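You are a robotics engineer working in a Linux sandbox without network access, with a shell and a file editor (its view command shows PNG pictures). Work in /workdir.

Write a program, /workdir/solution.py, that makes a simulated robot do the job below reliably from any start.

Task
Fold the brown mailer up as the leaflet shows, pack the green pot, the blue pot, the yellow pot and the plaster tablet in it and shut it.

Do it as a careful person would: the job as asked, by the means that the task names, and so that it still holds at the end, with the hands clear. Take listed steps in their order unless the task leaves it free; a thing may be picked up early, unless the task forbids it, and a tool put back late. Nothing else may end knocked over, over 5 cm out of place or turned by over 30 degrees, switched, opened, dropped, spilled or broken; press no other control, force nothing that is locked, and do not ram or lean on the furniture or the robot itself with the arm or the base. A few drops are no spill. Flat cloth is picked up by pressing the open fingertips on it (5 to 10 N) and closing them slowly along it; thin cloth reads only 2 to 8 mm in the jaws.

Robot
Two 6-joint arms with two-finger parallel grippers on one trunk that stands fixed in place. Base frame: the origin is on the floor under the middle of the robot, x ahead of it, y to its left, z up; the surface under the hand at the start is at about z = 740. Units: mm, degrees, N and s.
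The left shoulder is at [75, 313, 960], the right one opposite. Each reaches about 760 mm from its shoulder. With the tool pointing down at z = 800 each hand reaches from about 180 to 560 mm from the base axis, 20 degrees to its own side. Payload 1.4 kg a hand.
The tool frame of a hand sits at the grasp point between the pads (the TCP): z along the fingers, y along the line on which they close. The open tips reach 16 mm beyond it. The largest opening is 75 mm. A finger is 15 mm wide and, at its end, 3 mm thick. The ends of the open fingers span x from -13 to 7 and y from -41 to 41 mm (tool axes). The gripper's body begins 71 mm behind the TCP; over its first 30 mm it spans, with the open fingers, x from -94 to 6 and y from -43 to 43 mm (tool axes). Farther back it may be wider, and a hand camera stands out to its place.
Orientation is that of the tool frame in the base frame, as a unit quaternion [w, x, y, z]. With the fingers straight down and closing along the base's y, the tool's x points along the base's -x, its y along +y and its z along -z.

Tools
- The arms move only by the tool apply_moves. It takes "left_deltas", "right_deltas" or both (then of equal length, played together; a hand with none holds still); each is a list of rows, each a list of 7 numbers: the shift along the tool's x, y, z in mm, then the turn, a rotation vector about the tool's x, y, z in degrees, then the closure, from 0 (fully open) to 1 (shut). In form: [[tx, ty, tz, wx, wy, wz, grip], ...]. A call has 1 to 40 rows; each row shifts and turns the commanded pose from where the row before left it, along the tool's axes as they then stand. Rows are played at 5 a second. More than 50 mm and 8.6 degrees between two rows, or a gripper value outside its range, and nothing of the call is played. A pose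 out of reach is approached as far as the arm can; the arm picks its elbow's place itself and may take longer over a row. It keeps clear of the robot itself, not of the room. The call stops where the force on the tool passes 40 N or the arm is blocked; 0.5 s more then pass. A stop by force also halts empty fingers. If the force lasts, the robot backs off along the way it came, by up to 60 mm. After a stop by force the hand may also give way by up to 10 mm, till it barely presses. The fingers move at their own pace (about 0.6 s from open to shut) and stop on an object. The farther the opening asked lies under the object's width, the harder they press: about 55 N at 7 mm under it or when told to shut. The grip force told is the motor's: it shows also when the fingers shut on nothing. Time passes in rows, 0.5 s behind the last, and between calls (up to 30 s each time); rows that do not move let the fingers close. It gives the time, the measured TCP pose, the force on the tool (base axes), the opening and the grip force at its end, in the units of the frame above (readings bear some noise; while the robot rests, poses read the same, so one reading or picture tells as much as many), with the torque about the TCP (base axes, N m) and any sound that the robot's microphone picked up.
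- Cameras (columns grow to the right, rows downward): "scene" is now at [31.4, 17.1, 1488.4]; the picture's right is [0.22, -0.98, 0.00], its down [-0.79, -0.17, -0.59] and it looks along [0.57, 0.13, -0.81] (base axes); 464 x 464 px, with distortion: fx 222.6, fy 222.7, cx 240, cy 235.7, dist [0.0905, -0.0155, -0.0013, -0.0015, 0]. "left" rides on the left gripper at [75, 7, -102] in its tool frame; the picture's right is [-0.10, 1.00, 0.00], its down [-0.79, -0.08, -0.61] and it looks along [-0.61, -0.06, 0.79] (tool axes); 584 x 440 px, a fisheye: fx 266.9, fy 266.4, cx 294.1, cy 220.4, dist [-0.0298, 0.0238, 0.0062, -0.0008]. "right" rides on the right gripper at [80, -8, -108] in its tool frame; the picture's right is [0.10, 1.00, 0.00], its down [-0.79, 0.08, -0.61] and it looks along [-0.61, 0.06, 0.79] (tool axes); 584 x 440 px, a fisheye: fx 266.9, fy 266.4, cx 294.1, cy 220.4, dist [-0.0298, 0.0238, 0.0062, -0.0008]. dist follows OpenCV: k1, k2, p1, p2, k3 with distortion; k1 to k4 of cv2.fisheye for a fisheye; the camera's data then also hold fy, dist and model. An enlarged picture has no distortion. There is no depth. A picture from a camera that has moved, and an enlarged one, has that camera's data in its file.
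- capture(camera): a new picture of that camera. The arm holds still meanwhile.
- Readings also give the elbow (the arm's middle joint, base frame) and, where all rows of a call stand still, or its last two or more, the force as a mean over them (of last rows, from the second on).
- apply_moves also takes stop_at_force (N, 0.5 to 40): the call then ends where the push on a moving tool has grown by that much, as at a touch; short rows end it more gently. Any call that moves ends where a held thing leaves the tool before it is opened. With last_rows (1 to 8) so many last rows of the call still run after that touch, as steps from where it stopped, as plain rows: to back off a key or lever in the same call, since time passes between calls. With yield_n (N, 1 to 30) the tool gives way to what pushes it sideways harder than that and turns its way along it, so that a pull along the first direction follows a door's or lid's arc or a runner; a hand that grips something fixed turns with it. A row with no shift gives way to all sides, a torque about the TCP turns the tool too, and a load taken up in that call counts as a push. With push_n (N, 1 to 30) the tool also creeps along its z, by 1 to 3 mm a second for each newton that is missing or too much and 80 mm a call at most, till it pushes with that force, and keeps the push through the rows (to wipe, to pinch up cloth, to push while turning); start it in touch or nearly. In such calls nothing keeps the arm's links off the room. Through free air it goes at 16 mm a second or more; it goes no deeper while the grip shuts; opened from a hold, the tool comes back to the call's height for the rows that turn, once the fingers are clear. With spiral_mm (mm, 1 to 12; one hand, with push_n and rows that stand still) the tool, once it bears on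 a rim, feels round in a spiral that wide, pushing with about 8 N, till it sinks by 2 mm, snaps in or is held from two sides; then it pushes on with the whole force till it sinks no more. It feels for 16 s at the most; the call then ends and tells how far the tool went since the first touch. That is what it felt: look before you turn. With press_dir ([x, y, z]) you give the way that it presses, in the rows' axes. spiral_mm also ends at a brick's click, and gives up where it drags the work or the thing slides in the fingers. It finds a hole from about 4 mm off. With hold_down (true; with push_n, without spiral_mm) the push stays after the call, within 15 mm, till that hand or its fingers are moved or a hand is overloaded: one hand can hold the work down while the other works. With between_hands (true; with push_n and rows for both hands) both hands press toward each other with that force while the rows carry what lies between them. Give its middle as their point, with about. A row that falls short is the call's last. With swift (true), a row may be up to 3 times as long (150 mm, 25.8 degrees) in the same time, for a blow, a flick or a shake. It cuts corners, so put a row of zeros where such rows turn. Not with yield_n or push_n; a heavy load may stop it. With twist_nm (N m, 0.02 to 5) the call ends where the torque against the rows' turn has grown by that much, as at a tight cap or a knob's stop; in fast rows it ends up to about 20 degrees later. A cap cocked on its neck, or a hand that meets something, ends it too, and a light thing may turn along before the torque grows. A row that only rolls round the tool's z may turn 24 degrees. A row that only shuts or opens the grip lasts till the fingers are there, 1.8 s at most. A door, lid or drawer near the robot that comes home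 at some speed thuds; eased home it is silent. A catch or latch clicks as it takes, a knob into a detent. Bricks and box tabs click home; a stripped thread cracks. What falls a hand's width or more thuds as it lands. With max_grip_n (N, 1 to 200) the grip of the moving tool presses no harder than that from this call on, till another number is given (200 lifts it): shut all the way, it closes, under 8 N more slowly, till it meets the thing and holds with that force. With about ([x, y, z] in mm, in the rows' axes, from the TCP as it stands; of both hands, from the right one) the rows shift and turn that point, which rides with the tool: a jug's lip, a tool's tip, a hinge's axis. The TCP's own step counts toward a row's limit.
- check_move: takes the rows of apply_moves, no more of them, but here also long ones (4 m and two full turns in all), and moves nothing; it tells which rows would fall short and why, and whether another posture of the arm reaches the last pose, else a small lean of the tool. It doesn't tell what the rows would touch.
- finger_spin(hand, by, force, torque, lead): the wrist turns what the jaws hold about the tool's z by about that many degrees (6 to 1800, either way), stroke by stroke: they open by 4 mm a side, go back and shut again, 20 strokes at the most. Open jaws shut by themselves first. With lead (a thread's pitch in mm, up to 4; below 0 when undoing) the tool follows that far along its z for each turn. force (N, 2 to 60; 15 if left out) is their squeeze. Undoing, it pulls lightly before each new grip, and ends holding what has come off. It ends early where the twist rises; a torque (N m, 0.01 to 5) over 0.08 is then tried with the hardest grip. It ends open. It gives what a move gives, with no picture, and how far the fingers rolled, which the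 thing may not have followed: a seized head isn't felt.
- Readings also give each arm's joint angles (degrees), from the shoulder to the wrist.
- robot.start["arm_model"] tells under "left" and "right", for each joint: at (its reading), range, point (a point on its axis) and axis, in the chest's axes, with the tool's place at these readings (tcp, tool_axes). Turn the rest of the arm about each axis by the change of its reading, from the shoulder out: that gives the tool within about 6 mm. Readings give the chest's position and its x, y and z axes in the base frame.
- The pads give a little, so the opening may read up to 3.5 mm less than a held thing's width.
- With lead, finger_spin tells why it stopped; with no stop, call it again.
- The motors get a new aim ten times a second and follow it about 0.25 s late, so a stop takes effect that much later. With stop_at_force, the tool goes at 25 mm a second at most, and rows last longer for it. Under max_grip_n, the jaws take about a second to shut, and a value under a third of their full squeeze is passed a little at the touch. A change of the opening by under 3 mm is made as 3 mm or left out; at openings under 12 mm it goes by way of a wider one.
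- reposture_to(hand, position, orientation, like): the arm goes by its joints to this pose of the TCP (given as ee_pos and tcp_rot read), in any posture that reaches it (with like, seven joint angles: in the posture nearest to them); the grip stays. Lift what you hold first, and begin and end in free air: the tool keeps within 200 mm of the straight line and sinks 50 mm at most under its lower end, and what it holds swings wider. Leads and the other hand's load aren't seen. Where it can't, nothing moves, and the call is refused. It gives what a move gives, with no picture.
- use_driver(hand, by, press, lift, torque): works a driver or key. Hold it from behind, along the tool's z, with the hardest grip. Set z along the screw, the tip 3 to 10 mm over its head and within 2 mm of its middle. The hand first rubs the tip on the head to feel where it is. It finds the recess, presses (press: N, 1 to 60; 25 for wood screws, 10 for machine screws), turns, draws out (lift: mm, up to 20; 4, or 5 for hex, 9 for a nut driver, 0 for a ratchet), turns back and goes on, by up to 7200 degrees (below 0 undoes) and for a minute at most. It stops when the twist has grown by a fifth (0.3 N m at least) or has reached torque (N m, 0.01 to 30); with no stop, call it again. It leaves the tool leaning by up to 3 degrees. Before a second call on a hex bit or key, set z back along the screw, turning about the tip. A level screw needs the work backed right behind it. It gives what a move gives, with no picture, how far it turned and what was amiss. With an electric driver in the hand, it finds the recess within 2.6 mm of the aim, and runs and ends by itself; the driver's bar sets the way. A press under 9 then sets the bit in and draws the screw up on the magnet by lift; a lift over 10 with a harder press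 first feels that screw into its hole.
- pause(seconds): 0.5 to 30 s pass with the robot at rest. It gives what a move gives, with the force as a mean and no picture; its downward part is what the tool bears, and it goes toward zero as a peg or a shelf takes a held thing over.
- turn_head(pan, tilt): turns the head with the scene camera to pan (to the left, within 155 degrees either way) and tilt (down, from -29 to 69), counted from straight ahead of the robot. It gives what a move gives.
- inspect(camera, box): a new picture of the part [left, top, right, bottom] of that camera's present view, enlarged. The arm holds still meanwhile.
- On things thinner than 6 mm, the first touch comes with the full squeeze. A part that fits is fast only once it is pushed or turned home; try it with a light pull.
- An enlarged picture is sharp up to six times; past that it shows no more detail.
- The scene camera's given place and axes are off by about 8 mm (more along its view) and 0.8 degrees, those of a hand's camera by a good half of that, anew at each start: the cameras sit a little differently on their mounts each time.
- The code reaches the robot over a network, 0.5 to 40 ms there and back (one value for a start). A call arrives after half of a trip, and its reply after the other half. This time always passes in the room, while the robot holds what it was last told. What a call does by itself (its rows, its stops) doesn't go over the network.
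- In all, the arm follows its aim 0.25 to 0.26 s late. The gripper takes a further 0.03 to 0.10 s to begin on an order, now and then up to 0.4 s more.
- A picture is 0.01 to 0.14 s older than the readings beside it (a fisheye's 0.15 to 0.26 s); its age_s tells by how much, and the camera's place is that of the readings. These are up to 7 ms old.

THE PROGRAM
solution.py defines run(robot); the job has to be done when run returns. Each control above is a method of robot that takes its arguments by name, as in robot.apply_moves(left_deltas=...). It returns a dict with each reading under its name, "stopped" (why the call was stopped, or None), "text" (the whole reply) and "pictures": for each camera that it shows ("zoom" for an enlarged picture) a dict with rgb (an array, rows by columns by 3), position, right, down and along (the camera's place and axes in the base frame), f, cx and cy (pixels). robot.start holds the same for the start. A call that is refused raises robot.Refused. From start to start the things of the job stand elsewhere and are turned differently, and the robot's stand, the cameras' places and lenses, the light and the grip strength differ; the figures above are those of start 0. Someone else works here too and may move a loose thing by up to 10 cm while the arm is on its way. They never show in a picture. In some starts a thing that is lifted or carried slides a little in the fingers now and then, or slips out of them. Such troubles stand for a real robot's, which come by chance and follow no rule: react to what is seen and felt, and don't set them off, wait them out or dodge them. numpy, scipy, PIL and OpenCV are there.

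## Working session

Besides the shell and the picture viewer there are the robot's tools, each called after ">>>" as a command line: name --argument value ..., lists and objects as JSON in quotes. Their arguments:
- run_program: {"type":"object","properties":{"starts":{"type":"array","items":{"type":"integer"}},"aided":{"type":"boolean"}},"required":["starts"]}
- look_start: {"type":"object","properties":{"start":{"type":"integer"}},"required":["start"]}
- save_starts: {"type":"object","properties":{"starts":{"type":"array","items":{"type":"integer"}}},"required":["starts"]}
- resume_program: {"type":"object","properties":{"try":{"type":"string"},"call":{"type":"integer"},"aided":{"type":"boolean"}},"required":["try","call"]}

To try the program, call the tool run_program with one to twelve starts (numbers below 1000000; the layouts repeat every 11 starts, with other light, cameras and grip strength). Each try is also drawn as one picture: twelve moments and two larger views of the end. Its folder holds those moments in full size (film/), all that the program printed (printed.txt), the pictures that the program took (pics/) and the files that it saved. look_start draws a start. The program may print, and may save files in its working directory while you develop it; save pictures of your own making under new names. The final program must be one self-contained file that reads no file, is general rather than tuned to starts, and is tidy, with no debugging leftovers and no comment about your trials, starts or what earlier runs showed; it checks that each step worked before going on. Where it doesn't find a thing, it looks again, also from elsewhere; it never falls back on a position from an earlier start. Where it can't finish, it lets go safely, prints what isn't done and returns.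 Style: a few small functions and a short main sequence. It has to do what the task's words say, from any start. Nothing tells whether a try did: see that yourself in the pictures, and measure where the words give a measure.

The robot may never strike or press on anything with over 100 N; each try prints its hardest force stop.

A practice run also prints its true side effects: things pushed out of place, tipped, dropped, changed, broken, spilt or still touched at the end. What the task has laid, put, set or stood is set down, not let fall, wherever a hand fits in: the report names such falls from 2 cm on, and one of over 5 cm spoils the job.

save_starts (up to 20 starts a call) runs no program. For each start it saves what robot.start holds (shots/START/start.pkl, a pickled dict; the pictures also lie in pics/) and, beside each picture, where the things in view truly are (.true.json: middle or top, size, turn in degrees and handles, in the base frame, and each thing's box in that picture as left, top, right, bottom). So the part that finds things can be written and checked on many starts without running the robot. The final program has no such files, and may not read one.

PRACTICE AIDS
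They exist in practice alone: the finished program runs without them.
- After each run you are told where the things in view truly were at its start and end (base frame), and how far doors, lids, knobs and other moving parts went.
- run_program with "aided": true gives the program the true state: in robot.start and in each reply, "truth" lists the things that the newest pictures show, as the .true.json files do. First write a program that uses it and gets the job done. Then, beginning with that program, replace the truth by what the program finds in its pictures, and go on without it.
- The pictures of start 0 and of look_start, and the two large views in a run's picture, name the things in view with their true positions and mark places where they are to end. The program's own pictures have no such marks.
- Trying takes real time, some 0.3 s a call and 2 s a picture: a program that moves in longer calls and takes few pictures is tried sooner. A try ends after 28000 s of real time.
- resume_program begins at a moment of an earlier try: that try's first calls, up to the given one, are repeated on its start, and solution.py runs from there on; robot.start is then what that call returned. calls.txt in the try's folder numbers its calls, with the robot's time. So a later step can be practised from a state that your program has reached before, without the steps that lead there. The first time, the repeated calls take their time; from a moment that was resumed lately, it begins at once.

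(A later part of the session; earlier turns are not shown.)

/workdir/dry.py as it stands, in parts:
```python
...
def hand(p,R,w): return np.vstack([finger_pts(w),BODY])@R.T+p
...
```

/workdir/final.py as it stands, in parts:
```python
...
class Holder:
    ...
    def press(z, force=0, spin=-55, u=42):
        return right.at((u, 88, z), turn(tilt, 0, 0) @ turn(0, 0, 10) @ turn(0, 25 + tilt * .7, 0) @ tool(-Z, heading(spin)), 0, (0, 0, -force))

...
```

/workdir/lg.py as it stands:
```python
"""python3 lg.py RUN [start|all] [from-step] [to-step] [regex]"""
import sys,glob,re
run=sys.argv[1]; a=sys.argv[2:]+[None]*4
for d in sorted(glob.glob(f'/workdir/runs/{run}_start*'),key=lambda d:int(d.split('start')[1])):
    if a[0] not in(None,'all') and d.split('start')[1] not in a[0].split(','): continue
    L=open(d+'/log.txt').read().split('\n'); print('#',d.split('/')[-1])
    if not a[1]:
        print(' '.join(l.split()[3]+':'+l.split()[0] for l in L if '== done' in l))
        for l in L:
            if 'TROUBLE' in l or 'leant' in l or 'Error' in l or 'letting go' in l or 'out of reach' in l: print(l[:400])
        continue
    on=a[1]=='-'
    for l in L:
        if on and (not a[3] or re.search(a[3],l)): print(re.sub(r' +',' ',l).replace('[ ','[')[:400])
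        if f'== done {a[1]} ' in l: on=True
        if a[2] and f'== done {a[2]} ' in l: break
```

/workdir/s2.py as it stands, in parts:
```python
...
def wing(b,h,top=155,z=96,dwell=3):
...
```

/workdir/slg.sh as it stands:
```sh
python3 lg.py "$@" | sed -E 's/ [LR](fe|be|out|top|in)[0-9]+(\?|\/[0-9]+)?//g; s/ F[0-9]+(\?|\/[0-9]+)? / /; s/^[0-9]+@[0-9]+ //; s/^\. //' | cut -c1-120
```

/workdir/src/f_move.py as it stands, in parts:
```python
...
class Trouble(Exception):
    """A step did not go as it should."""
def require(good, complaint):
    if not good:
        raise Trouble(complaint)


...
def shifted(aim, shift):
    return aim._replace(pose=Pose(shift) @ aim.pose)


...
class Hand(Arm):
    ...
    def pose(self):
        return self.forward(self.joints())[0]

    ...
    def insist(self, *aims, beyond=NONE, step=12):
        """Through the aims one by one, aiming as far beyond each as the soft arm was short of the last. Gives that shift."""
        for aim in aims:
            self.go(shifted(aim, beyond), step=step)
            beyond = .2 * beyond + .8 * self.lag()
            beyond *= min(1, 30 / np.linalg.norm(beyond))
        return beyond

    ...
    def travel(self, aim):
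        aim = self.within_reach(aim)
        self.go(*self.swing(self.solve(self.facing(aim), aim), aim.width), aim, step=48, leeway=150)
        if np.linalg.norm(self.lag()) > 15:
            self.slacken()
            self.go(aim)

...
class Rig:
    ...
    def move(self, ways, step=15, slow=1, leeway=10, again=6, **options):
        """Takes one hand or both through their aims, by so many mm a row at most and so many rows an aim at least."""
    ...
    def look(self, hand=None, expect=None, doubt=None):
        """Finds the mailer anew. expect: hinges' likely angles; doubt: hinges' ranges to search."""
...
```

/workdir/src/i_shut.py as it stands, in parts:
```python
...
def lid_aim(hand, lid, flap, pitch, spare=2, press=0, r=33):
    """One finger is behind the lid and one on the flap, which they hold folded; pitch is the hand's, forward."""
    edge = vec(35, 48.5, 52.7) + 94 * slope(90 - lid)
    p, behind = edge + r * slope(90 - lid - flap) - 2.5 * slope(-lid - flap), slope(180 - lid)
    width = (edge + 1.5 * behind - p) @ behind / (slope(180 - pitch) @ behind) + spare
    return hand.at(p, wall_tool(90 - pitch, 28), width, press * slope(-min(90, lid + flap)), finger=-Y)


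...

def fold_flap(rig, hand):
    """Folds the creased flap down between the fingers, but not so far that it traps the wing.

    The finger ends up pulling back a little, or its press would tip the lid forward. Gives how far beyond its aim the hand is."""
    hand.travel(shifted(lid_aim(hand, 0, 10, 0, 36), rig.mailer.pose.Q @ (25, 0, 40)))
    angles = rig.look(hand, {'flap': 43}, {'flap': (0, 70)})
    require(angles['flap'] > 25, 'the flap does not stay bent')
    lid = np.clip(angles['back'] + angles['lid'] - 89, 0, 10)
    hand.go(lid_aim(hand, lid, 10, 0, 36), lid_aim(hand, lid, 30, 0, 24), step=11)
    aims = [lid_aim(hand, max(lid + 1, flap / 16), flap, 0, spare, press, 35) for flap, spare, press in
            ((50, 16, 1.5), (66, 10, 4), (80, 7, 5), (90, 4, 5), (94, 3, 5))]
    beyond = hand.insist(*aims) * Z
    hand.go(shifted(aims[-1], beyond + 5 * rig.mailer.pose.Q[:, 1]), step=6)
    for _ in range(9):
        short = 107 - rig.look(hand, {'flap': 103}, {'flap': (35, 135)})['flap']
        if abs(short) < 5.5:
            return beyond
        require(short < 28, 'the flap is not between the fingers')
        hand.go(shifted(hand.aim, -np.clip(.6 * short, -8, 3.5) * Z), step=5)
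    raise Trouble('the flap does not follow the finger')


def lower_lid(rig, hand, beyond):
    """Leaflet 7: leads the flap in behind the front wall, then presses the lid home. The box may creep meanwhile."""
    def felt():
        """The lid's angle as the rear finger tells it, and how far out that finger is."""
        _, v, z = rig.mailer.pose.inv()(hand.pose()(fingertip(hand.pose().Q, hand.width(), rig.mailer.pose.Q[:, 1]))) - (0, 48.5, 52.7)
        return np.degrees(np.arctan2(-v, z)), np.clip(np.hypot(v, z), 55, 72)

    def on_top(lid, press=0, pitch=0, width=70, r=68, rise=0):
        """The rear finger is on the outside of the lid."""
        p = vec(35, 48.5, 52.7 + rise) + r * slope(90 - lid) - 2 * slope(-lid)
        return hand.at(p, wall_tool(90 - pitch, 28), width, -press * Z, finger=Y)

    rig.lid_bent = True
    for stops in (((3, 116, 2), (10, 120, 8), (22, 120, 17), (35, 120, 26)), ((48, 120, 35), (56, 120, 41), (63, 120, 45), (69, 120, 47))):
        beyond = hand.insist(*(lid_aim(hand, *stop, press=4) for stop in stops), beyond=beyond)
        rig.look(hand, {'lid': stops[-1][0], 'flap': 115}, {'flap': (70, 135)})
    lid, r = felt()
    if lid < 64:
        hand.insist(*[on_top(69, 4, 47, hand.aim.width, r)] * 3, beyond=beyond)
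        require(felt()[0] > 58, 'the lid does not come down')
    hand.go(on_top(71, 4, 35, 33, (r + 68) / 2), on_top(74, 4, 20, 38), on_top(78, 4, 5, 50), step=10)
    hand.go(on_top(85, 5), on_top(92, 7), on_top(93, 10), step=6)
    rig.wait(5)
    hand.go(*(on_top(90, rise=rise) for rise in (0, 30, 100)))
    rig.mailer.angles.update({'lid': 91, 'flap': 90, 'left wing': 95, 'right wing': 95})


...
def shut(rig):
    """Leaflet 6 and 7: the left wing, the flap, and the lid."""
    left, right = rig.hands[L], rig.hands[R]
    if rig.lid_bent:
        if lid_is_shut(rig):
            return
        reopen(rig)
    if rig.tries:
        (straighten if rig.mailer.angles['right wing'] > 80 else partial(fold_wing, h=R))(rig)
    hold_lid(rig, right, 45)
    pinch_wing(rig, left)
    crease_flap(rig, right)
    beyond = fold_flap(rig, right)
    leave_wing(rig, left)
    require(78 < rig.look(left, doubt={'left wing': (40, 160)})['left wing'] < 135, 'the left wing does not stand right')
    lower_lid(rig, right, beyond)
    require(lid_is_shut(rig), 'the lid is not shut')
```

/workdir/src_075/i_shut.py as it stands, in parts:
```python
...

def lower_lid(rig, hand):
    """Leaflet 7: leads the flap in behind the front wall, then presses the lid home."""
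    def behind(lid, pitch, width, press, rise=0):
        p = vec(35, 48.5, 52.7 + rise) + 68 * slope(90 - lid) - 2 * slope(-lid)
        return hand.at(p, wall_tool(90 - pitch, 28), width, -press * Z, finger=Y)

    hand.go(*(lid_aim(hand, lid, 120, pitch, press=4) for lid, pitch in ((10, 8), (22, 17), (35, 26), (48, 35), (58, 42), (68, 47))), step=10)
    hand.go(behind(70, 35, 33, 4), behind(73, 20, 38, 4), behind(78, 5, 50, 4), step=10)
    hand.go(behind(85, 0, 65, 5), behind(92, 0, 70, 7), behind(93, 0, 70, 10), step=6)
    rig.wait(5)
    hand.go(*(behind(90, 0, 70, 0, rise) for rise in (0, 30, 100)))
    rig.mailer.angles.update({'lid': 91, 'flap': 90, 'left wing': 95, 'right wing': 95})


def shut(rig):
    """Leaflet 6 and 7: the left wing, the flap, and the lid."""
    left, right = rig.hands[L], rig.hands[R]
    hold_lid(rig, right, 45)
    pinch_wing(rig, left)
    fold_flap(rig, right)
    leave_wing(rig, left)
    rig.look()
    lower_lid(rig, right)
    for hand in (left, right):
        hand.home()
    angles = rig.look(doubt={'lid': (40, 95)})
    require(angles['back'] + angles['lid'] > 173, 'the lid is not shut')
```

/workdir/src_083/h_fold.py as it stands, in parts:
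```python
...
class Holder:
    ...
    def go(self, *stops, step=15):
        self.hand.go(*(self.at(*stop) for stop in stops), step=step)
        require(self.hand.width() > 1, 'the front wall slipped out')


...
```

>>> resume_program --try "083_start47" --call 512 --aided true

```text
start 47: the program ran to its end; ended at 1041 s after 101 calls; force stops 0; side effects: none; picture: runs/089_start47/film.png
truly, at the start (base frame, mm): brown mailer middle [546.0, 142.0, 741.0], turned 94.0 degrees; green pot middle [653.0, 343.0, 754.0], turned 71.0 degrees; brown mailer inside top [542.0, 141.0, 743.0], turned 94.0 degrees; blue pot middle [538.0, 375.0, 754.0], turned 69.0 degrees; yellow pot middle [485.0, -148.0, 754.0], turned -66.0 degrees; plaster tablet middle [590.0, -258.0, 750.0], turned 106.0 degrees; tall blue weir middle [550.0, -400.0, 784.0], turned -90.0 degrees; trap lid middle [438.0, -595.0, 753.0], turned -90.0 degrees; middle yellow weir middle [550.0, -440.0, 779.0], turned -90.0 degrees; low green weir middle [550.0, -360.0, 774.0], turned -90.0 degrees; brown mailer right lid wing middle [391.0, 241.0, 741.0], turned to 0.0 degrees (shut 90.0, open 0.0); brown mailer right back ear middle [465.0, 257.0, 741.0], turned to 0.0 degrees (shut 90.0, open 0.0); brown mailer right inner wall middle [533.0, 327.0, 741.0], turned to 0.0 degrees (shut 90.0, open 0.0); trap tank middle [620.0, -609.0, 792.0], turned -90.0 degrees; brown mailer right wall top middle [535.0, 299.0, 741.0], turned to 0.0 degrees (shut 90.0, open 0.0); brown mailer right outer wall middle [537.0, 270.0, 741.0], turned to -0.0 degrees (shut 90.0, open 0.0)
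truly, at the end (base frame, mm): brown mailer middle [459.0, 54.0, 741.0], turned -76.0 degrees; green pot middle [476.0, -2.0, 757.0], turned -10.0 degrees; brown mailer inside top [462.0, 55.0, 743.0], turned -76.0 degrees; blue pot middle [460.0, 35.0, 757.0], turned -19.0 degrees; yellow pot middle [450.0, 71.0, 757.0], turned 14.0 degrees; plaster tablet middle [445.0, 109.0, 753.0], turned -168.0 degrees; tall blue weir middle [550.0, -400.0, 784.0], turned -90.0 degrees; middle yellow weir middle [550.0, -440.0, 779.0], turned -90.0 degrees; low green weir middle [550.0, -360.0, 774.0], turned -90.0 degrees; trap lid middle [438.0, -595.0, 753.0], turned -90.0 degrees; brown mailer left wall top middle [434.0, 151.0, 792.0], turned to 94.8 degrees (shut 90.0, open 0.0); brown mailer left lid wing middle [435.0, 140.0, 807.0], turned to 99.7 degrees (shut 90.0, open 0.0); brown mailer left outer wall middle [433.0, 155.0, 767.0], turned to 89.5 degrees (shut 90.0, open 0.0); brown mailer left inner wall middle [435.0, 148.0, 767.0], turned to 84.4 degrees (shut 90.0, open 0.0); brown mailer tuck flap middle [411.0, 42.0, 846.0], turned to 46.5 degrees (shut 90.0, open 0.0); brown mailer lid middle [468.0, 57.0, 821.0], turned to 51.9 degrees (shut 90.0, open 0.0)
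truly, parts that move: brown mailer right lid wing turns from 90 (shut) to 0 (open) degrees: 0 at the start, 0 to 94.9 on the way, 94.7 at the end; brown mailer right back ear turns from 90 (shut) to 0 (open) degrees: 0 at the start, 0 to 0 on the way, 0 at the end; brown mailer right inner wall turns from 90 (shut) to 0 (open) degrees: 0 at the start, 0 to 97.9 on the way, 97.7 at the end; brown mailer right wall top turns from 90 (shut) to 0 (open) degrees: 0 at the start, 0 to 81.4 on the way, 81.4 at the end; brown mailer right outer wall turns from 90 (shut) to 0 (open) degrees: -0 at the start, -0 to 89.5 on the way, 89.5 at the end; brown mailer left wall top turns from 90 (shut) to 0 (open) degrees: 81.6 at the start, 81.6 to 95.5 on the way, 94.8 at the end; brown mailer left lid wing turns from 90 (shut) to 0 (open) degrees: 98.6 at the start, 98.2 to 167.2 on the way, 99.7 at the end; brown mailer left outer wall turns from 90 (shut) to 0 (open) degrees: 89.5 at the start, 89.4 to 89.5 on the way, 89.5 at the end
the lid is not shut
```

```bash
cd /workdir && sh slg.sh 089 47 - | sed -n '/hold_lid/,$p'
```

```text
look hold_lid - q0.96 [386 31 -89] err [-0.2 1.4 -0.2] B92 lid-4 flap40/44 Lwing99 Rwing95
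hold_lid 78 r [80 1 208] off [1 0 -1] w41.8 F 4 
look hold_lid r q0.58 [391 30 -90] err [4.2 0.7 -0.3] B92 lid-4 flap41/44 Lwing100 Rwing93
hold_lid 80 r [45 40 160] off [-3 1 1] w2.1 F 3 flap42
hold_lid 83 r [45 39 160] off [-2 -1 -1] w2.0 F 4 flap44
look hold_lid - q0.91 [385 33 -89] err [-0.1 4.5 0.1] B91 flap39/44 Lwing102/98 Rwing93
pinch_wing 94 l [195 72 140] off [1 -2 1] w44.5 F 6 
look pinch_wing l q0.66 [379 31 -90] err [-6. 1.9 -0.2] B91 flap39/44 Lwing100 Rwing93
pinch_wing 96 l [121 67 98] off [1 -1 -5] w44.5 F 8
pinch_wing 97 l [76 26 98] off [-5 8 7] w44.7 F 6 Lwing141
pinch_wing 99 l [74 27 98] off [-5 9 5] w35.8 F 5 Lwing146
pinch_wing 100 l [78 39 98] off [0 6 0] w8.1 F 2 Lwing167
crease_flap 132 r [45 37 152] off [-2 0 1] w2.0 F 7 flap75
crease_flap 134 r [85 -8 211] off [2 1 -2] w22.0 F 3 lid0 flap45
fold_flap 141 r [60 45 220] off [1 -2 0] w41.0 F 10 
look fold_flap r q0.70 [382 31 -90] err [2.7 -0.3 -0.3] B90 flap42/45 Lwing165 Rwing93
fold_flap 145 r [35 30 176] off [3 1 -3] w41.0 F 8 flap50
fold_flap 148 r [35 17 170] off [2 -1 -3] w41.0 F 12 lid6 flap58
fold_flap 148 r [34 11 163] off [2 -3 -5] w43.8 F 3 lid9 flap72
fold_flap 148 r [33 8 156] off [2 -1 -6] w43.9 F 3 flap85
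fold_flap 148 r [33 5 151] off [2 2 -2] w40.9 F 7 flap90
fold_flap 148 r [33 3 145] off [2 4 1] w40.8 F 12 flap96
fold_flap 149 r [35 9 143] off [1 -1 1] w40.9 F 10 flap98
look fold_flap r q0.74 [386 35 -93] err [3.4 0.7 -0.3] B94/90 lid4/10 flap97 Lwing165 Rwing90/95
fold_flap 155 r [38 7 141] off [2 0 2] w40.9 F 9 flap104
look fold_flap r q0.80 [386 36 -93] err [3.1 1.1 -0.2] B92 lid8 flap102 Lwing165 Rwing90/95
leave_wing 105 l [215 10 150] off [1 -1 0] w45.2 F 2 lid25 flap89 Lwing100
look shut l q0.66 [400 34 -94] err [-1.7 3.3 0.2] B94/90 lid21/25 flap111/89 Lwing98 Rwing86/95
lower_lid 173 r [35 14 133] off [9 -11 -11] w34.2 F 9 lid37 flap80
lower_lid 173 r [28 14 135] off [15 -16 -16] w34.1 F 5 lid40
lower_lid 173 r [21 5 130] off [19 -13 -15] w34.0 F 5 lid43
lower_lid 173 r [17 -9 116] off [16 -10 -18] w34.0 F 7 lid53 flap77
look lower_lid r q0.81 [428 42 -84] err [1.4 2.5 -0.1] B93 lid50 flap77 Lwing96/100 Rwing86/95
lower_lid 173 r [21 -17 101] off [12 -17 -21] w34.0 F 4 lid60
lower_lid 173 r [23 -18 92] off [9 -17 -20] w34.0 F 5 lid65
lower_lid 173 r [25 -19 82] off [8 -17 -21] w34.1 F 5 lid70 flap75
lower_lid 173 r [27 -19 74] off [7 -18 -20] w34.1 F 4 lid75 flap72
look lower_lid r q0.80 [451 51 -79] err [2.8 0. -1. ] B92 lid73 flap72 Lwing96/100 Rwing86/95
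lower_lid 179 r [35 -18 69] off [4 -5 -6] w50.2 F 8 lid84 flap55
lower_lid 180 r [35 -20 51] off [3 0 7] w70.0 F 15 flap42
lower_lid 182 r [35 -20 155] off [5 -2 -3] w70.1 F 4 lid52 flap46
lid_is_shut 212 l [373 -91 199] off [2 -4 1] w75.0 F 3 
lid_is_shut 213 r [190 -40 130] off [1 -2 -3] w75.0 F 2 
look lid_is_shut r q0.67 [458 52 -76] err [1.3 -0.7 0.3] B93 lid92/52 flap84/46 Lwing95/100 Rwing95
lid_is_shut 216 r [397 -270 204] off [-1 -1 1] w75.0 F 4 
SHUT? False
TROUBLE the lid is not shut
```

```bash
cd /workdir && python3 - <<'E'
def sub(f,a,b):
    s=open(f).read(); assert s.count(a)==1,(f,a,s.count(a)); open(f,'w').write(s.replace(a,b))
f='src/i_shut.py'
s=open(f).read()
a,b=s.index('def fold_flap'),s.index('def lower_lid')
s=s[:a]+'''def fold_flap(rig, hand, holder):
    """Folds the creased flap down between the fingers, but not so far that it traps the wing.

    Both hands then draw the lid upright, or the finger's press would tip it forward once the holder leaves."""
    hand.travel(shifted(lid_aim(hand, 0, 10, 0, 36), rig.mailer.pose.Q @ (25, 0, 40)))
    angles = rig.look(hand, {'flap': 43}, {'flap': (0, 70)})
    require(angles['flap'] > 25, 'the flap does not stay bent')
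    lid = np.clip(angles['back'] + angles['lid'] - 89, 0, 10)
    hand.go(lid_aim(hand, lid, 10, 0, 36), lid_aim(hand, lid, 30, 0, 24), step=11)
    hand.insist(*(lid_aim(hand, max(lid + 1, flap / 16), flap, 0, spare, press, 35) for flap, spare, press in
                  ((50, 16, 1.5), (66, 10, 4), (80, 7, 5), (90, 4, 5), (94, 3, 5))))
    for i in range(9):
        angles = rig.look(hand, {'flap': 103}, {'flap': (35, 135)})
        short, lean = 107 - angles['flap'], max(0, angles['back'] + angles['lid'] - 89) * (i < 3)
        if abs(short) < 5.5 and lean < 3:
            return
        require(short < 28, 'the flap is not between the fingers')
        back = min(2 * lean, 14) * rig.mailer.pose.Q[:, 1]
        rig.move({hand: [shifted(hand.aim, back - np.clip(.6 * short - lean / 3, -8, 3.5) * Z)], holder: [shifted(holder.aim, back / 2)]}, 6)
    raise Trouble('the flap does not follow the finger')


'''+s[b:]
open(f,'w').write(s)
sub(f,"def lower_lid(rig, hand, beyond):","def lower_lid(rig, hand):")
sub(f,"    rig.lid_bent = True\n","    rig.lid_bent, beyond = True, hand.lag()\n")
sub(f,"(((3, 116, 2), (10, 120, 8), (22","(((0, 118, 0), (4, 122, 2), (11, 120, 8), (22")
sub(f,"    beyond = fold_flap(rig, right)\n","    fold_flap(rig, right, left)\n")
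sub(f,"    lower_lid(rig, right, beyond)\n","    lower_lid(rig, right)\n")
E
grep -n "capture\|inspect\|apply_moves" runs/089_start47/calls.txt | head -0; grep -n "look hold_lid\|hold_lid 78" runs/089_start47/log.txt | cut -c1-60
```

```text
29:552@951 look hold_lid - q0.96 [386  31 -89] err [-0.2  1.
30:553@956   . hold_lid 78 r [ 80   1 208] off [ 1  0 -1] w4
31:555@956 look hold_lid r q0.58 [391  30 -90] err [ 4.2  0.
34:558@962 look hold_lid - q0.91 [385  33 -89] err [-0.1  4.
```

>>> resume_program --try "083_start47" --call 512 --aided true

```text
start 47: the program ran to its end; ended at 1055 s after 109 calls; force stops 0; side effects: none; picture: runs/090_start47/film.png
truly, at the start (base frame, mm): brown mailer middle [546.0, 142.0, 741.0], turned 94.0 degrees; green pot middle [653.0, 343.0, 754.0], turned 71.0 degrees; brown mailer inside top [542.0, 141.0, 743.0], turned 94.0 degrees; blue pot middle [538.0, 375.0, 754.0], turned 69.0 degrees; yellow pot middle [485.0, -148.0, 754.0], turned -66.0 degrees; plaster tablet middle [590.0, -258.0, 750.0], turned 106.0 degrees; tall blue weir middle [550.0, -400.0, 784.0], turned -90.0 degrees; trap lid middle [438.0, -595.0, 753.0], turned -90.0 degrees; middle yellow weir middle [550.0, -440.0, 779.0], turned -90.0 degrees; low green weir middle [550.0, -360.0, 774.0], turned -90.0 degrees; brown mailer right lid wing middle [391.0, 241.0, 741.0], turned to 0.0 degrees (shut 90.0, open 0.0); brown mailer right back ear middle [465.0, 257.0, 741.0], turned to 0.0 degrees (shut 90.0, open 0.0); brown mailer right inner wall middle [533.0, 327.0, 741.0], turned to 0.0 degrees (shut 90.0, open 0.0); trap tank middle [620.0, -609.0, 792.0], turned -90.0 degrees; brown mailer right wall top middle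 [535.0, 299.0, 741.0], turned to 0.0 degrees (shut 90.0, open 0.0); brown mailer right outer wall middle [537.0, 270.0, 741.0], turned to -0.0 degrees (shut 90.0, open 0.0)
truly, at the end (base frame, mm): brown mailer middle [375.0, 36.0, 741.0], turned -97.0 degrees; brown mailer inside top [379.0, 35.0, 743.0], turned -97.0 degrees; blue pot middle [371.0, 16.0, 757.0], turned -40.0 degrees; yellow pot middle [374.0, 53.0, 757.0], turned -7.0 degrees; plaster tablet middle [382.0, 88.0, 753.0], turned 172.0 degrees; tall blue weir middle [550.0, -400.0, 784.0], turned -90.0 degrees; middle yellow weir middle [550.0, -440.0, 779.0], turned -90.0 degrees; low green weir middle [550.0, -360.0, 774.0], turned -90.0 degrees; trap lid middle [438.0, -595.0, 753.0], turned -90.0 degrees; brown mailer left wall top middle [387.0, 135.0, 792.0], turned to 94.7 degrees (shut 90.0, open 0.0); brown mailer left outer wall middle [387.0, 139.0, 767.0], turned to 89.5 degrees (shut 90.0, open 0.0); brown mailer left inner wall middle [387.0, 132.0, 767.0], turned to 84.5 degrees (shut 90.0, open 0.0); brown mailer left lid wing middle [386.0, 124.0, 772.0], turned to 99.5 degrees (shut 90.0, open 0.0); brown mailer right wall top middle [363.0, -64.0, 793.0], turned to 81.4 degrees (shut 90.0, open 0.0); brown mailer right outer wall middle [362.0, -67.0, 767.0], turned to 89.5 degrees (shut 90.0, open 0.0); brown mailer right front ear middle [335.0, -60.0, 766.0], turned to 89.4 degrees (shut 90.0, open 0.0)
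truly, parts that move: brown mailer right lid wing turns from 90 (shut) to 0 (open) degrees: 0 at the start, 0 to 94.9 on the way, 94.7 at the end; brown mailer right back ear turns from 90 (shut) to 0 (open) degrees: 0 at the start, 0 to 0 on the way, 0 at the end; brown mailer right inner wall turns from 90 (shut) to 0 (open) degrees: 0 at the start, 0 to 97.9 on the way, 97.7 at the end; brown mailer right wall top turns from 90 (shut) to 0 (open) degrees: 0 at the start, 0 to 81.4 on the way, 81.4 at the end; brown mailer right outer wall turns from 90 (shut) to 0 (open) degrees: -0 at the start, -0 to 89.5 on the way, 89.5 at the end; brown mailer left wall top turns from 90 (shut) to 0 (open) degrees: 81.6 at the start, 81.6 to 95.2 on the way, 94.7 at the end; brown mailer left lid wing turns from 90 (shut) to 0 (open) degrees: 98.6 at the start, 98.5 to 167.9 on the way, 99.5 at the end; brown mailer left outer wall turns from 90 (shut) to 0 (open) degrees: 89.5 at the start, 89.5 to 89.5 on the way, 89.5 at the end
all done
```

```bash
cd /workdir && sh slg.sh 090 47 - | sed -n '/fold_flap/,$p'
```

```text
fold_flap 141 r [60 45 220] off [0 -1 0] w41.0 F 8 
look fold_flap r q0.74 [384 29 -90] err [3.3 0.6 -0.4] B90 flap40/44 Lwing165 Rwing92
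fold_flap 145 r [35 27 176] off [2 0 -2] w41.0 F 11 flap51
fold_flap 146 r [35 15 169] off [2 0 -2] w41.0 F 12 lid5 flap58
fold_flap 146 r [34 9 162] off [2 -2 -6] w41.0 F 9 lid8 flap75
fold_flap 146 r [33 7 157] off [3 0 -5] w41.0 F 8 flap85
fold_flap 146 r [32 5 150] off [3 3 -2] w41.0 F 9 flap92
fold_flap 146 r [32 2 145] off [4 6 0] w41.0 F 8 flap97
look fold_flap r q0.85 [386 36 -92] err [2.5 3.9 0.6] B93 lid6/9 flap95 Lwing165 Rwing87/95
fold_flap 155 r [38 14 142] off [5 -3 1] w41.1 F 8 flap104
fold_flap 155 l [73 37 100] off [1 -4 -2] w8.9 F 8 
look fold_flap r q0.74 [387 33 -92] err [3.3 1.4 0.6] B91 lid7 flap102 Lwing165 Rwing89/95
fold_flap 155 r [35 27 143] off [6 -10 -1] w41.1 F 12 lid10 flap110 Lwing168
fold_flap 155 l [76 43 100] off [1 -6 -4] w8.4 F 7 
look fold_flap r q0.81 [388 32 -92] err [3.4 0.5 0.3] B89 lid10 flap104/110 Lwing165 Rwing90/95
fold_flap 155 r [35 35 145] off [6 -12 -3] w41.1 F 10 lid13 flap112
fold_flap 155 l [76 45 102] off [1 -4 -7] w8.4 F 9 
look fold_flap r q0.79 [393 34 -92] err [8. 2.7 0.4] B91 lid6/13 flap110 Lwing165 Rwing90/95
leave_wing 105 l [215 10 150] off [-2 0 -4] w45.0 F 5 lid11 Lwing100
look shut l q0.58 [388 35 -95] err [-2.5 1.3 -0.4] B92 lid8/11 flap103/112 Lwing99 Rwing89/95
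lower_lid 173 r [29 29 137] off [13 -18 -3] w34.4 F 13 flap123
lower_lid 173 r [24 31 132] off [13 -21 -5] w34.4 F 11 flap135
lower_lid 173 r [22 24 130] off [12 -19 -11] w34.4 F 8 flap138
lower_lid 173 r [23 11 125] off [10 -13 -15] w31.4 F 7 
lower_lid 173 r [24 -7 115] off [8 -4 -13] w33.0 F 5 lid18
look lower_lid r q0.69* [390 37 -95] err [1. 3.6 -0.5] B88 lid37/18 flap134 Lwing104/100 Rwing87/95
lower_lid 173 r [26 -23 96] off [10 -2 -8] w32.9 F 7 lid34
lower_lid 173 r [26 -31 82] off [10 -1 -4] w32.6 F 7 lid41
lower_lid 173 r [25 -35 67] off [10 3 -1] w33.9 F 7 lid49 flap136
lower_lid 173 r [25 -38 55] off [8 6 5] w35.8 F 8 lid53 flap133
look lower_lid r q0.85 [376 39 -95] err [-2.7 5.4 -0.5] B90 lid53 flap123/133 Lwing104/100 Rwing91/95
lower_lid 177 r [26 -8 71] off [6 12 14] w36.2 F 11 lid55
lower_lid 177 r [28 -13 63] off [5 15 20] w36.5 F 12 lid58
lower_lid 177 r [30 -16 56] off [3 17 25] w36.6 F 11 
lower_lid 179 l [213 27 147] off [-1 0 -1] w45.0 F 9 lid70 flap137
lower_lid 179 r [35 -18 69] off [-1 9 2] w50.9 F 4 lid76 flap101
lower_lid 179 r [35 -18 69] off [-1 9 2] w50.9 F 4 
lower_lid 180 r [35 -20 51] off [0 11 4] w69.8 F 13 lid91 flap88
lower_lid 182 r [35 -20 155] off [4 2 -2] w69.8 F 4 
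lid_is_shut 212 l [355 -116 197] off [-1 1 -1] w75.0 F 4 
lid_is_shut 213 r [190 -40 130] off [3 -1 2] w74.9 F 1 
look lid_is_shut r q0.79 [375 37 -97] err [2.4 2.2 -0. ] B93 lid91 flap90 Lwing95/100 Rwing95
lid_is_shut 216 r [443 -28 204] off [0 -3 -2] w74.9 F 4 
SHUT? True
```

```bash
cd /workdir
python3 - <<'E'
def sub(f,a,b):
    s=open(f).read(); assert s.count(a)==1,(f,a,s.count(a)); open(f,'w').write(s.replace(a,b))
f='src/i_shut.py'
s=open(f).read()
a,b=s.index('def fold_flap'),s.index('def lower_lid')
s=s[:a]+'''def fold_flap(rig, hand):
    """Folds the creased flap down between the fingers. Gives how far beyond its aim the hand has to press.

    The angle matters: with less the finger's press tips the lid forward, and with more the flap traps the wing."""
    hand.travel(shifted(lid_aim(hand, 0, 10, 0, 36), rig.mailer.pose.Q @ (25, 0, 40)))
    angles = rig.look(hand, {'flap': 43}, {'flap': (0, 70)})
    require(angles['flap'] > 25, 'the flap does not stay bent')
    lid, back = np.clip(angles['back'] + angles['lid'] - 89, 0, 10), rig.mailer.pose.Q[:, 1]
    hand.go(lid_aim(hand, lid, 10, 0, 36), lid_aim(hand, lid, 30, 0, 24), step=11)
    aims = [lid_aim(hand, max(lid + 1, flap / 16), flap, 0, spare, press, 35) for flap, spare, press in
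            ((50, 16, 1.5), (66, 10, 4), (80, 7, 5), (90, 4, 5), (96, 3, 5))]
    beyond = hand.insist(*aims) * Z
    hand.go(shifted(aims[-1], beyond + 4 * back), step=6)
    for _ in range(12):
        short = 109.5 - rig.look(hand, {'flap': 106}, {'flap': (35, 135)})['flap']
        if abs(short) < 3.6:
            return beyond
        require(short < 30, 'the flap is not between the fingers')
        hand.go(shifted(hand.aim, np.clip(.6 * short, -8, 2.5) * (.5 * back - Z)), step=5)
    raise Trouble('the flap does not follow the finger')


'''+s[b:]
open(f,'w').write(s)
sub(f,"def lower_lid(rig, hand):","def lower_lid(rig, hand, beyond):")
sub(f,"    rig.lid_bent, beyond = True, hand.lag()\n","    rig.lid_bent = True\n")
sub(f,"(((0, 118, 0), (4, 122, 2), (11, 120, 8), (22","(((4, 116, 2), (10, 120, 8), (22")
sub(f,"    fold_flap(rig, right, left)\n","    beyond = fold_flap(rig, right)\n")
sub(f,"    lower_lid(rig, right)\n","    lower_lid(rig, right, beyond)\n")
sub(f,"on_top(71, 4, 35, 33, (r + 68) / 2), on_top(74, 4, 20, 38), on_top(78, 4, 5, 50)","on_top(71, 4, 35, 37, (r + 68) / 2), on_top(74, 4, 20, 41), on_top(78, 4, 5, 50)")
E
cp main_dev.py solution.py; rm -rf src_090; cp -r src src_090
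```

```text
(no output)
```

>>> run_program --starts '[55,56,57,58,59,60,61,62,63,64,65]' --aided true

```text
start 55: the program ran to its end; ended at 812 s after 456 calls; force stops 0; side effects: none; picture: runs/091_start55/film.png
truly, at the start (base frame, mm): brown mailer middle [416.0, 61.0, 741.0], turned -94.0 degrees; green pot middle [593.0, 257.0, 754.0], turned 108.0 degrees; brown mailer inside top [420.0, 61.0, 743.0], turned -94.0 degrees; blue pot middle [528.0, 335.0, 754.0], turned 101.0 degrees; yellow pot middle [586.0, -125.0, 754.0], turned 16.0 degrees; plaster tablet middle [559.0, -210.0, 750.0], turned -95.0 degrees; middle yellow weir middle [500.0, -440.0, 779.0], turned -90.0 degrees; trap lid middle [388.0, -595.0, 753.0], turned -90.0 degrees; tall blue weir middle [500.0, -400.0, 784.0], turned -90.0 degrees; low green weir middle [500.0, -360.0, 774.0], turned -90.0 degrees; trap tank middle [570.0, -608.0, 792.0], turned -90.0 degrees; brown mailer left inner wall middle [428.0, 246.0, 741.0], turned to 0.0 degrees (shut 90.0, open 0.0); strainer basket middle [560.0, -790.0, 778.0], turned -90.0 degrees; brown mailer left wall top middle [426.0, 218.0, 741.0], turned to 0.0 degrees (shut 90.0, open 0.0); brown mailer right inner wall middle [404.0, -125.0, 741.0], turned to 0.0 degrees (shut 90.0, open 0.0); plate middle [680.0, 690.0, 831.0], turned 90.0 degrees
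truly, at the end (base frame, mm): brown mailer middle [361.0, 9.0, 741.0], turned -95.0 degrees; green pot middle [356.0, -49.0, 757.0], turned 25.0 degrees; brown mailer inside top [365.0, 8.0, 743.0], turned -95.0 degrees; blue pot middle [363.0, -14.0, 757.0], turned 3.0 degrees; yellow pot middle [357.0, 22.0, 757.0], turned 77.0 degrees; plaster tablet middle [367.0, 56.0, 753.0], turned -7.0 degrees; tall blue weir middle [500.0, -400.0, 784.0], turned -90.0 degrees; middle yellow weir middle [500.0, -440.0, 779.0], turned -90.0 degrees; low green weir middle [500.0, -360.0, 774.0], turned -90.0 degrees; trap lid middle [388.0, -595.0, 753.0], turned -90.0 degrees; brown mailer left wall top middle [369.0, 109.0, 793.0], turned to 81.3 degrees (shut 90.0, open 0.0); brown mailer left lid wing middle [399.0, 94.0, 840.0], turned to 100.2 degrees (shut 90.0, open 0.0); brown mailer right lid wing middle [383.0, -84.0, 840.0], turned to 96.5 degrees (shut 90.0, open 0.0); brown mailer left front ear middle [341.0, 111.0, 766.0], turned to 89.4 degrees (shut 90.0, open 0.0); brown mailer right wall top middle [352.0, -91.0, 793.0], turned to 80.3 degrees (shut 90.0, open 0.0); brown mailer left outer wall middle [370.0, 112.0, 767.0], turned to 89.5 degrees (shut 90.0, open 0.0)
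truly, parts that move: brown mailer left inner wall turns from 90 (shut) to 0 (open) degrees: 0 at the start, 0 to 107.9 on the way, 97.8 at the end; brown mailer left wall top turns from 90 (shut) to 0 (open) degrees: 0 at the start, 0 to 98 on the way, 81.3 at the end; brown mailer right inner wall turns from 90 (shut) to 0 (open) degrees: 0 at the start, 0 to 109 on the way, 98.8 at the end; brown mailer left front ear turns from 90 (shut) to 0 (open) degrees: -0 at the start, -0 to 172 on the way, 89.4 at the end; brown mailer left outer wall turns from 90 (shut) to 0 (open) degrees: -0 at the start, -1.8 to 90.8 on the way, 89.5 at the end; brown mailer left back ear turns from 90 (shut) to 0 (open) degrees: 0 at the start, -6.4 to 171.9 on the way, 89.4 at the end; brown mailer left lid wing turns from 90 (shut) to 0 (open) degrees: 0 at the start, 0 to 167.5 on the way, 100.2 at the end; brown mailer back wall turns from 90 (shut) to 0 (open) degrees: -0 at the start, -0 to 140.4 on the way, 90.1 at the end
last shut fails shut

start 56: the program ran to its end; ended at 805 s after 489 calls; force stops 0; side effects: none; picture: runs/091_start56/film.png
truly, at the start (base frame, mm): brown mailer middle [437.0, 119.0, 741.0], turned -81.0 degrees; brown mailer inside top [441.0, 119.0, 743.0], turned -81.0 degrees; blue pot middle [406.0, 400.0, 754.0], turned 85.0 degrees; yellow pot middle [614.0, -112.0, 754.0], turned -114.0 degrees; plaster tablet middle [485.0, -141.0, 750.0], turned -28.0 degrees; brown mailer right front ear middle [384.0, -12.0, 741.0], turned to -0.0 degrees (shut 90.0, open 0.0); brown mailer front wall middle [363.0, 107.0, 741.0], turned to 0.0 degrees (shut 90.0, open 0.0); brown mailer right outer wall middle [457.0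, -9.0, 741.0], turned to -0.0 degrees (shut 90.0, open 0.0); brown mailer left front ear middle [345.0, 226.0, 741.0], turned to -0.0 degrees (shut 90.0, open 0.0); brown mailer right wall top middle [462.0, -37.0, 741.0], turned to 0.0 degrees (shut 90.0, open 0.0); brown mailer right inner wall middle [467.0, -65.0, 741.0], turned to 0.0 degrees (shut 90.0, open 0.0); brown mailer left outer wall middle [416.0, 246.0, 741.0], turned to -0.0 degrees (shut 90.0, open 0.0); brown mailer left wall top middle [411.0, 274.0, 741.0], turned to 0.0 degrees (shut 90.0, open 0.0); brown mailer left inner wall middle [407.0, 302.0, 741.0], turned to 0.0 degrees (shut 90.0, open 0.0); brown mailer left back ear middle [489.0, 250.0, 741.0], turned to 0.0 degrees (shut 90.0, open 0.0); brown mailer right back ear middle [528.0, 11.0, 741.0], turned to 0.0 degrees (shut 90.0, open 0.0)
truly, at the end (base frame, mm): brown mailer middle [322.0, 33.0, 741.0], turned -91.0 degrees; green pot middle [327.0, -29.0, 757.0], turned -12.0 degrees; brown mailer inside top [326.0, 33.0, 743.0], turned -91.0 degrees; blue pot middle [328.0, 8.0, 757.0], turned -17.0 degrees; yellow pot middle [323.0, 44.0, 757.0], turned -48.0 degrees; plaster tablet middle [327.0, 81.0, 753.0], turned -1.0 degrees; trap lid middle [438.0, -545.0, 753.0], turned -90.0 degrees; brown mailer left lid wing middle [332.0, 122.0, 825.0], turned to 99.3 degrees (shut 90.0, open 0.0); middle yellow weir middle [550.0, -390.0, 779.0], turned -90.0 degrees; tall blue weir middle [550.0, -350.0, 784.0], turned -90.0 degrees; brown mailer left wall top middle [324.0, 133.0, 793.0], turned to 83.0 degrees (shut 90.0, open 0.0); low green weir middle [550.0, -310.0, 774.0], turned -90.0 degrees; brown mailer left outer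 wall middle [324.0, 136.0, 767.0], turned to 89.5 degrees (shut 90.0, open 0.0); brown mailer left inner wall middle [324.0, 129.0, 769.0], turned to 96.1 degrees (shut 90.0, open 0.0); brown mailer right lid wing middle [329.0, -58.0, 825.0], turned to 93.9 degrees (shut 90.0, open 0.0); brown mailer right wall top middle [321.0, -67.0, 793.0], turned to 86.4 degrees (shut 90.0, open 0.0)
truly, parts that move: brown mailer right front ear turns from 90 (shut) to 0 (open) degrees: -0 at the start, -0.6 to 172 on the way, 89.4 at the end; brown mailer front wall turns from 90 (shut) to 0 (open) degrees: 0 at the start, 0 to 89.6 on the way, 89.6 at the end; brown mailer right outer wall turns from 90 (shut) to 0 (open) degrees: -0 at the start, -0 to 90.8 on the way, 89.4 at the end; brown mailer left front ear turns from 90 (shut) to 0 (open) degrees: -0 at the start, -0 to 172 on the way, 89.4 at the end; brown mailer right wall top turns from 90 (shut) to 0 (open) degrees: 0 at the start, -0.1 to 97.7 on the way, 86.4 at the end; brown mailer right inner wall turns from 90 (shut) to 0 (open) degrees: 0 at the start, 0 to 111.7 on the way, 92.8 at the end; brown mailer left outer wall turns from 90 (shut) to 0 (open) degrees: -0 at the start, -2 to 90.8 on the way, 89.5 at the end; brown mailer left wall top turns from 90 (shut) to 0 (open) degrees: 0 at the start, 0 to 98.1 on the way, 83 at the end
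last shut fails shut

start 57: the program ran to its end; ended at 872 s after 494 calls; force stops 0; side effects: none; picture: runs/091_start57/film.png
truly, at the start (base frame, mm): brown mailer middle [436.0, 67.0, 741.0], turned -69.0 degrees; green pot middle [342.0, 322.0, 754.0], turned -88.0 degrees; brown mailer inside top [439.0, 69.0, 743.0], turned -69.0 degrees; yellow pot middle [532.0, -232.0, 754.0], turned 127.0 degrees; plaster tablet middle [340.0, -190.0, 750.0], turned 94.0 degrees; brown mailer left front ear middle [324.0, 154.0, 741.0], turned to -0.0 degrees (shut 90.0, open 0.0); brown mailer left outer wall middle [389.0, 187.0, 741.0], turned to -0.0 degrees (shut 90.0, open 0.0); brown mailer left wall top middle [379.0, 214.0, 741.0], turned to 0.0 degrees (shut 90.0, open 0.0); brown mailer left inner wall middle [369.0, 241.0, 741.0], turned to 0.0 degrees (shut 90.0, open 0.0); brown mailer front wall middle [366.0, 40.0, 741.0], turned to 0.0 degrees (shut 90.0, open 0.0); brown mailer right front ear middle [411.0, -72.0, 741.0], turned to -0.0 degrees (shut 90.0, open 0.0); brown mailer left back ear middle [460.0, 206.0, 741.0], turned to 0.0 degrees (shut 90.0, open 0.0); brown mailer back wall middle [505.0, 94.0, 741.0], turned to -0.0 degrees (shut 90.0, open 0.0); brown mailer right outer wall middle [482.0, -53.0, 741.0], turned to -0.0 degrees (shut 90.0, open 0.0); brown mailer right wall top middle [492.0, -80.0, 741.0], turned to 0.0 degrees (shut 90.0, open 0.0); brown mailer right inner wall middle [502.0, -106.0, 741.0], turned to 0.0 degrees (shut 90.0, open 0.0)
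truly, at the end (base frame, mm): brown mailer middle [392.0, 43.0, 741.0], turned -88.0 degrees; brown mailer inside top [396.0, 43.0, 743.0], turned -88.0 degrees; yellow pot middle [390.0, 57.0, 757.0], turned -149.0 degrees; plaster tablet middle [390.0, 93.0, 753.0], turned -179.0 degrees; tall blue weir middle [500.0, -400.0, 784.0], turned -90.0 degrees; low green weir middle [500.0, -360.0, 774.0], turned -90.0 degrees; middle yellow weir middle [500.0, -440.0, 779.0], turned -90.0 degrees; trap lid middle [388.0, -595.0, 753.0], turned -90.0 degrees; brown mailer left wall top middle [388.0, 143.0, 793.0], turned to 80.9 degrees (shut 90.0, open 0.0); brown mailer left outer wall middle [388.0, 147.0, 767.0], turned to 89.5 degrees (shut 90.0, open 0.0); brown mailer left inner wall middle [388.0, 139.0, 769.0], turned to 98.2 degrees (shut 90.0, open 0.0); brown mailer left lid wing middle [389.0, 131.0, 772.0], turned to 103.2 degrees (shut 90.0, open 0.0); brown mailer right wall top middle [396.0, -57.0, 793.0], turned to 83.2 degrees (shut 90.0, open 0.0); trap tank middle [570.0, -608.0, 792.0], turned -90.0 degrees; brown mailer right front ear middle [368.0, -58.0, 766.0], turned to 89.4 degrees (shut 90.0, open 0.0); brown mailer right outer wall middle [396.0, -60.0, 767.0], turned to 89.5 degrees (shut 90.0, open 0.0)
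truly, parts that move: brown mailer left front ear turns from 90 (shut) to 0 (open) degrees: -0 at the start, -0 to 172 on the way, 89.4 at the end; brown mailer left outer wall turns from 90 (shut) to 0 (open) degrees: -0 at the start, -1.8 to 90.8 on the way, 89.5 at the end; brown mailer left wall top turns from 90 (shut) to 0 (open) degrees: 0 at the start, 0 to 98.2 on the way, 80.9 at the end; brown mailer left inner wall turns from 90 (shut) to 0 (open) degrees: 0 at the start, 0 to 99.9 on the way, 98.2 at the end; brown mailer front wall turns from 90 (shut) to 0 (open) degrees: 0 at the start, 0 to 90.8 on the way, 89 at the end; brown mailer right front ear turns from 90 (shut) to 0 (open) degrees: -0 at the start, -0.7 to 172 on the way, 89.4 at the end; brown mailer left back ear turns from 90 (shut) to 0 (open) degrees: 0 at the start, -5.7 to 172 on the way, 89.4 at the end; brown mailer back wall turns from 90 (shut) to 0 (open) degrees: -0 at the start, -0 to 140.1 on the way, 91.4 at the end
all done
last shut fails shut

start 58: the program ran to its end; ended at 1102 s after 639 calls; force stops 0; side effects: post box on the floor; picture: runs/091_start58/film.png
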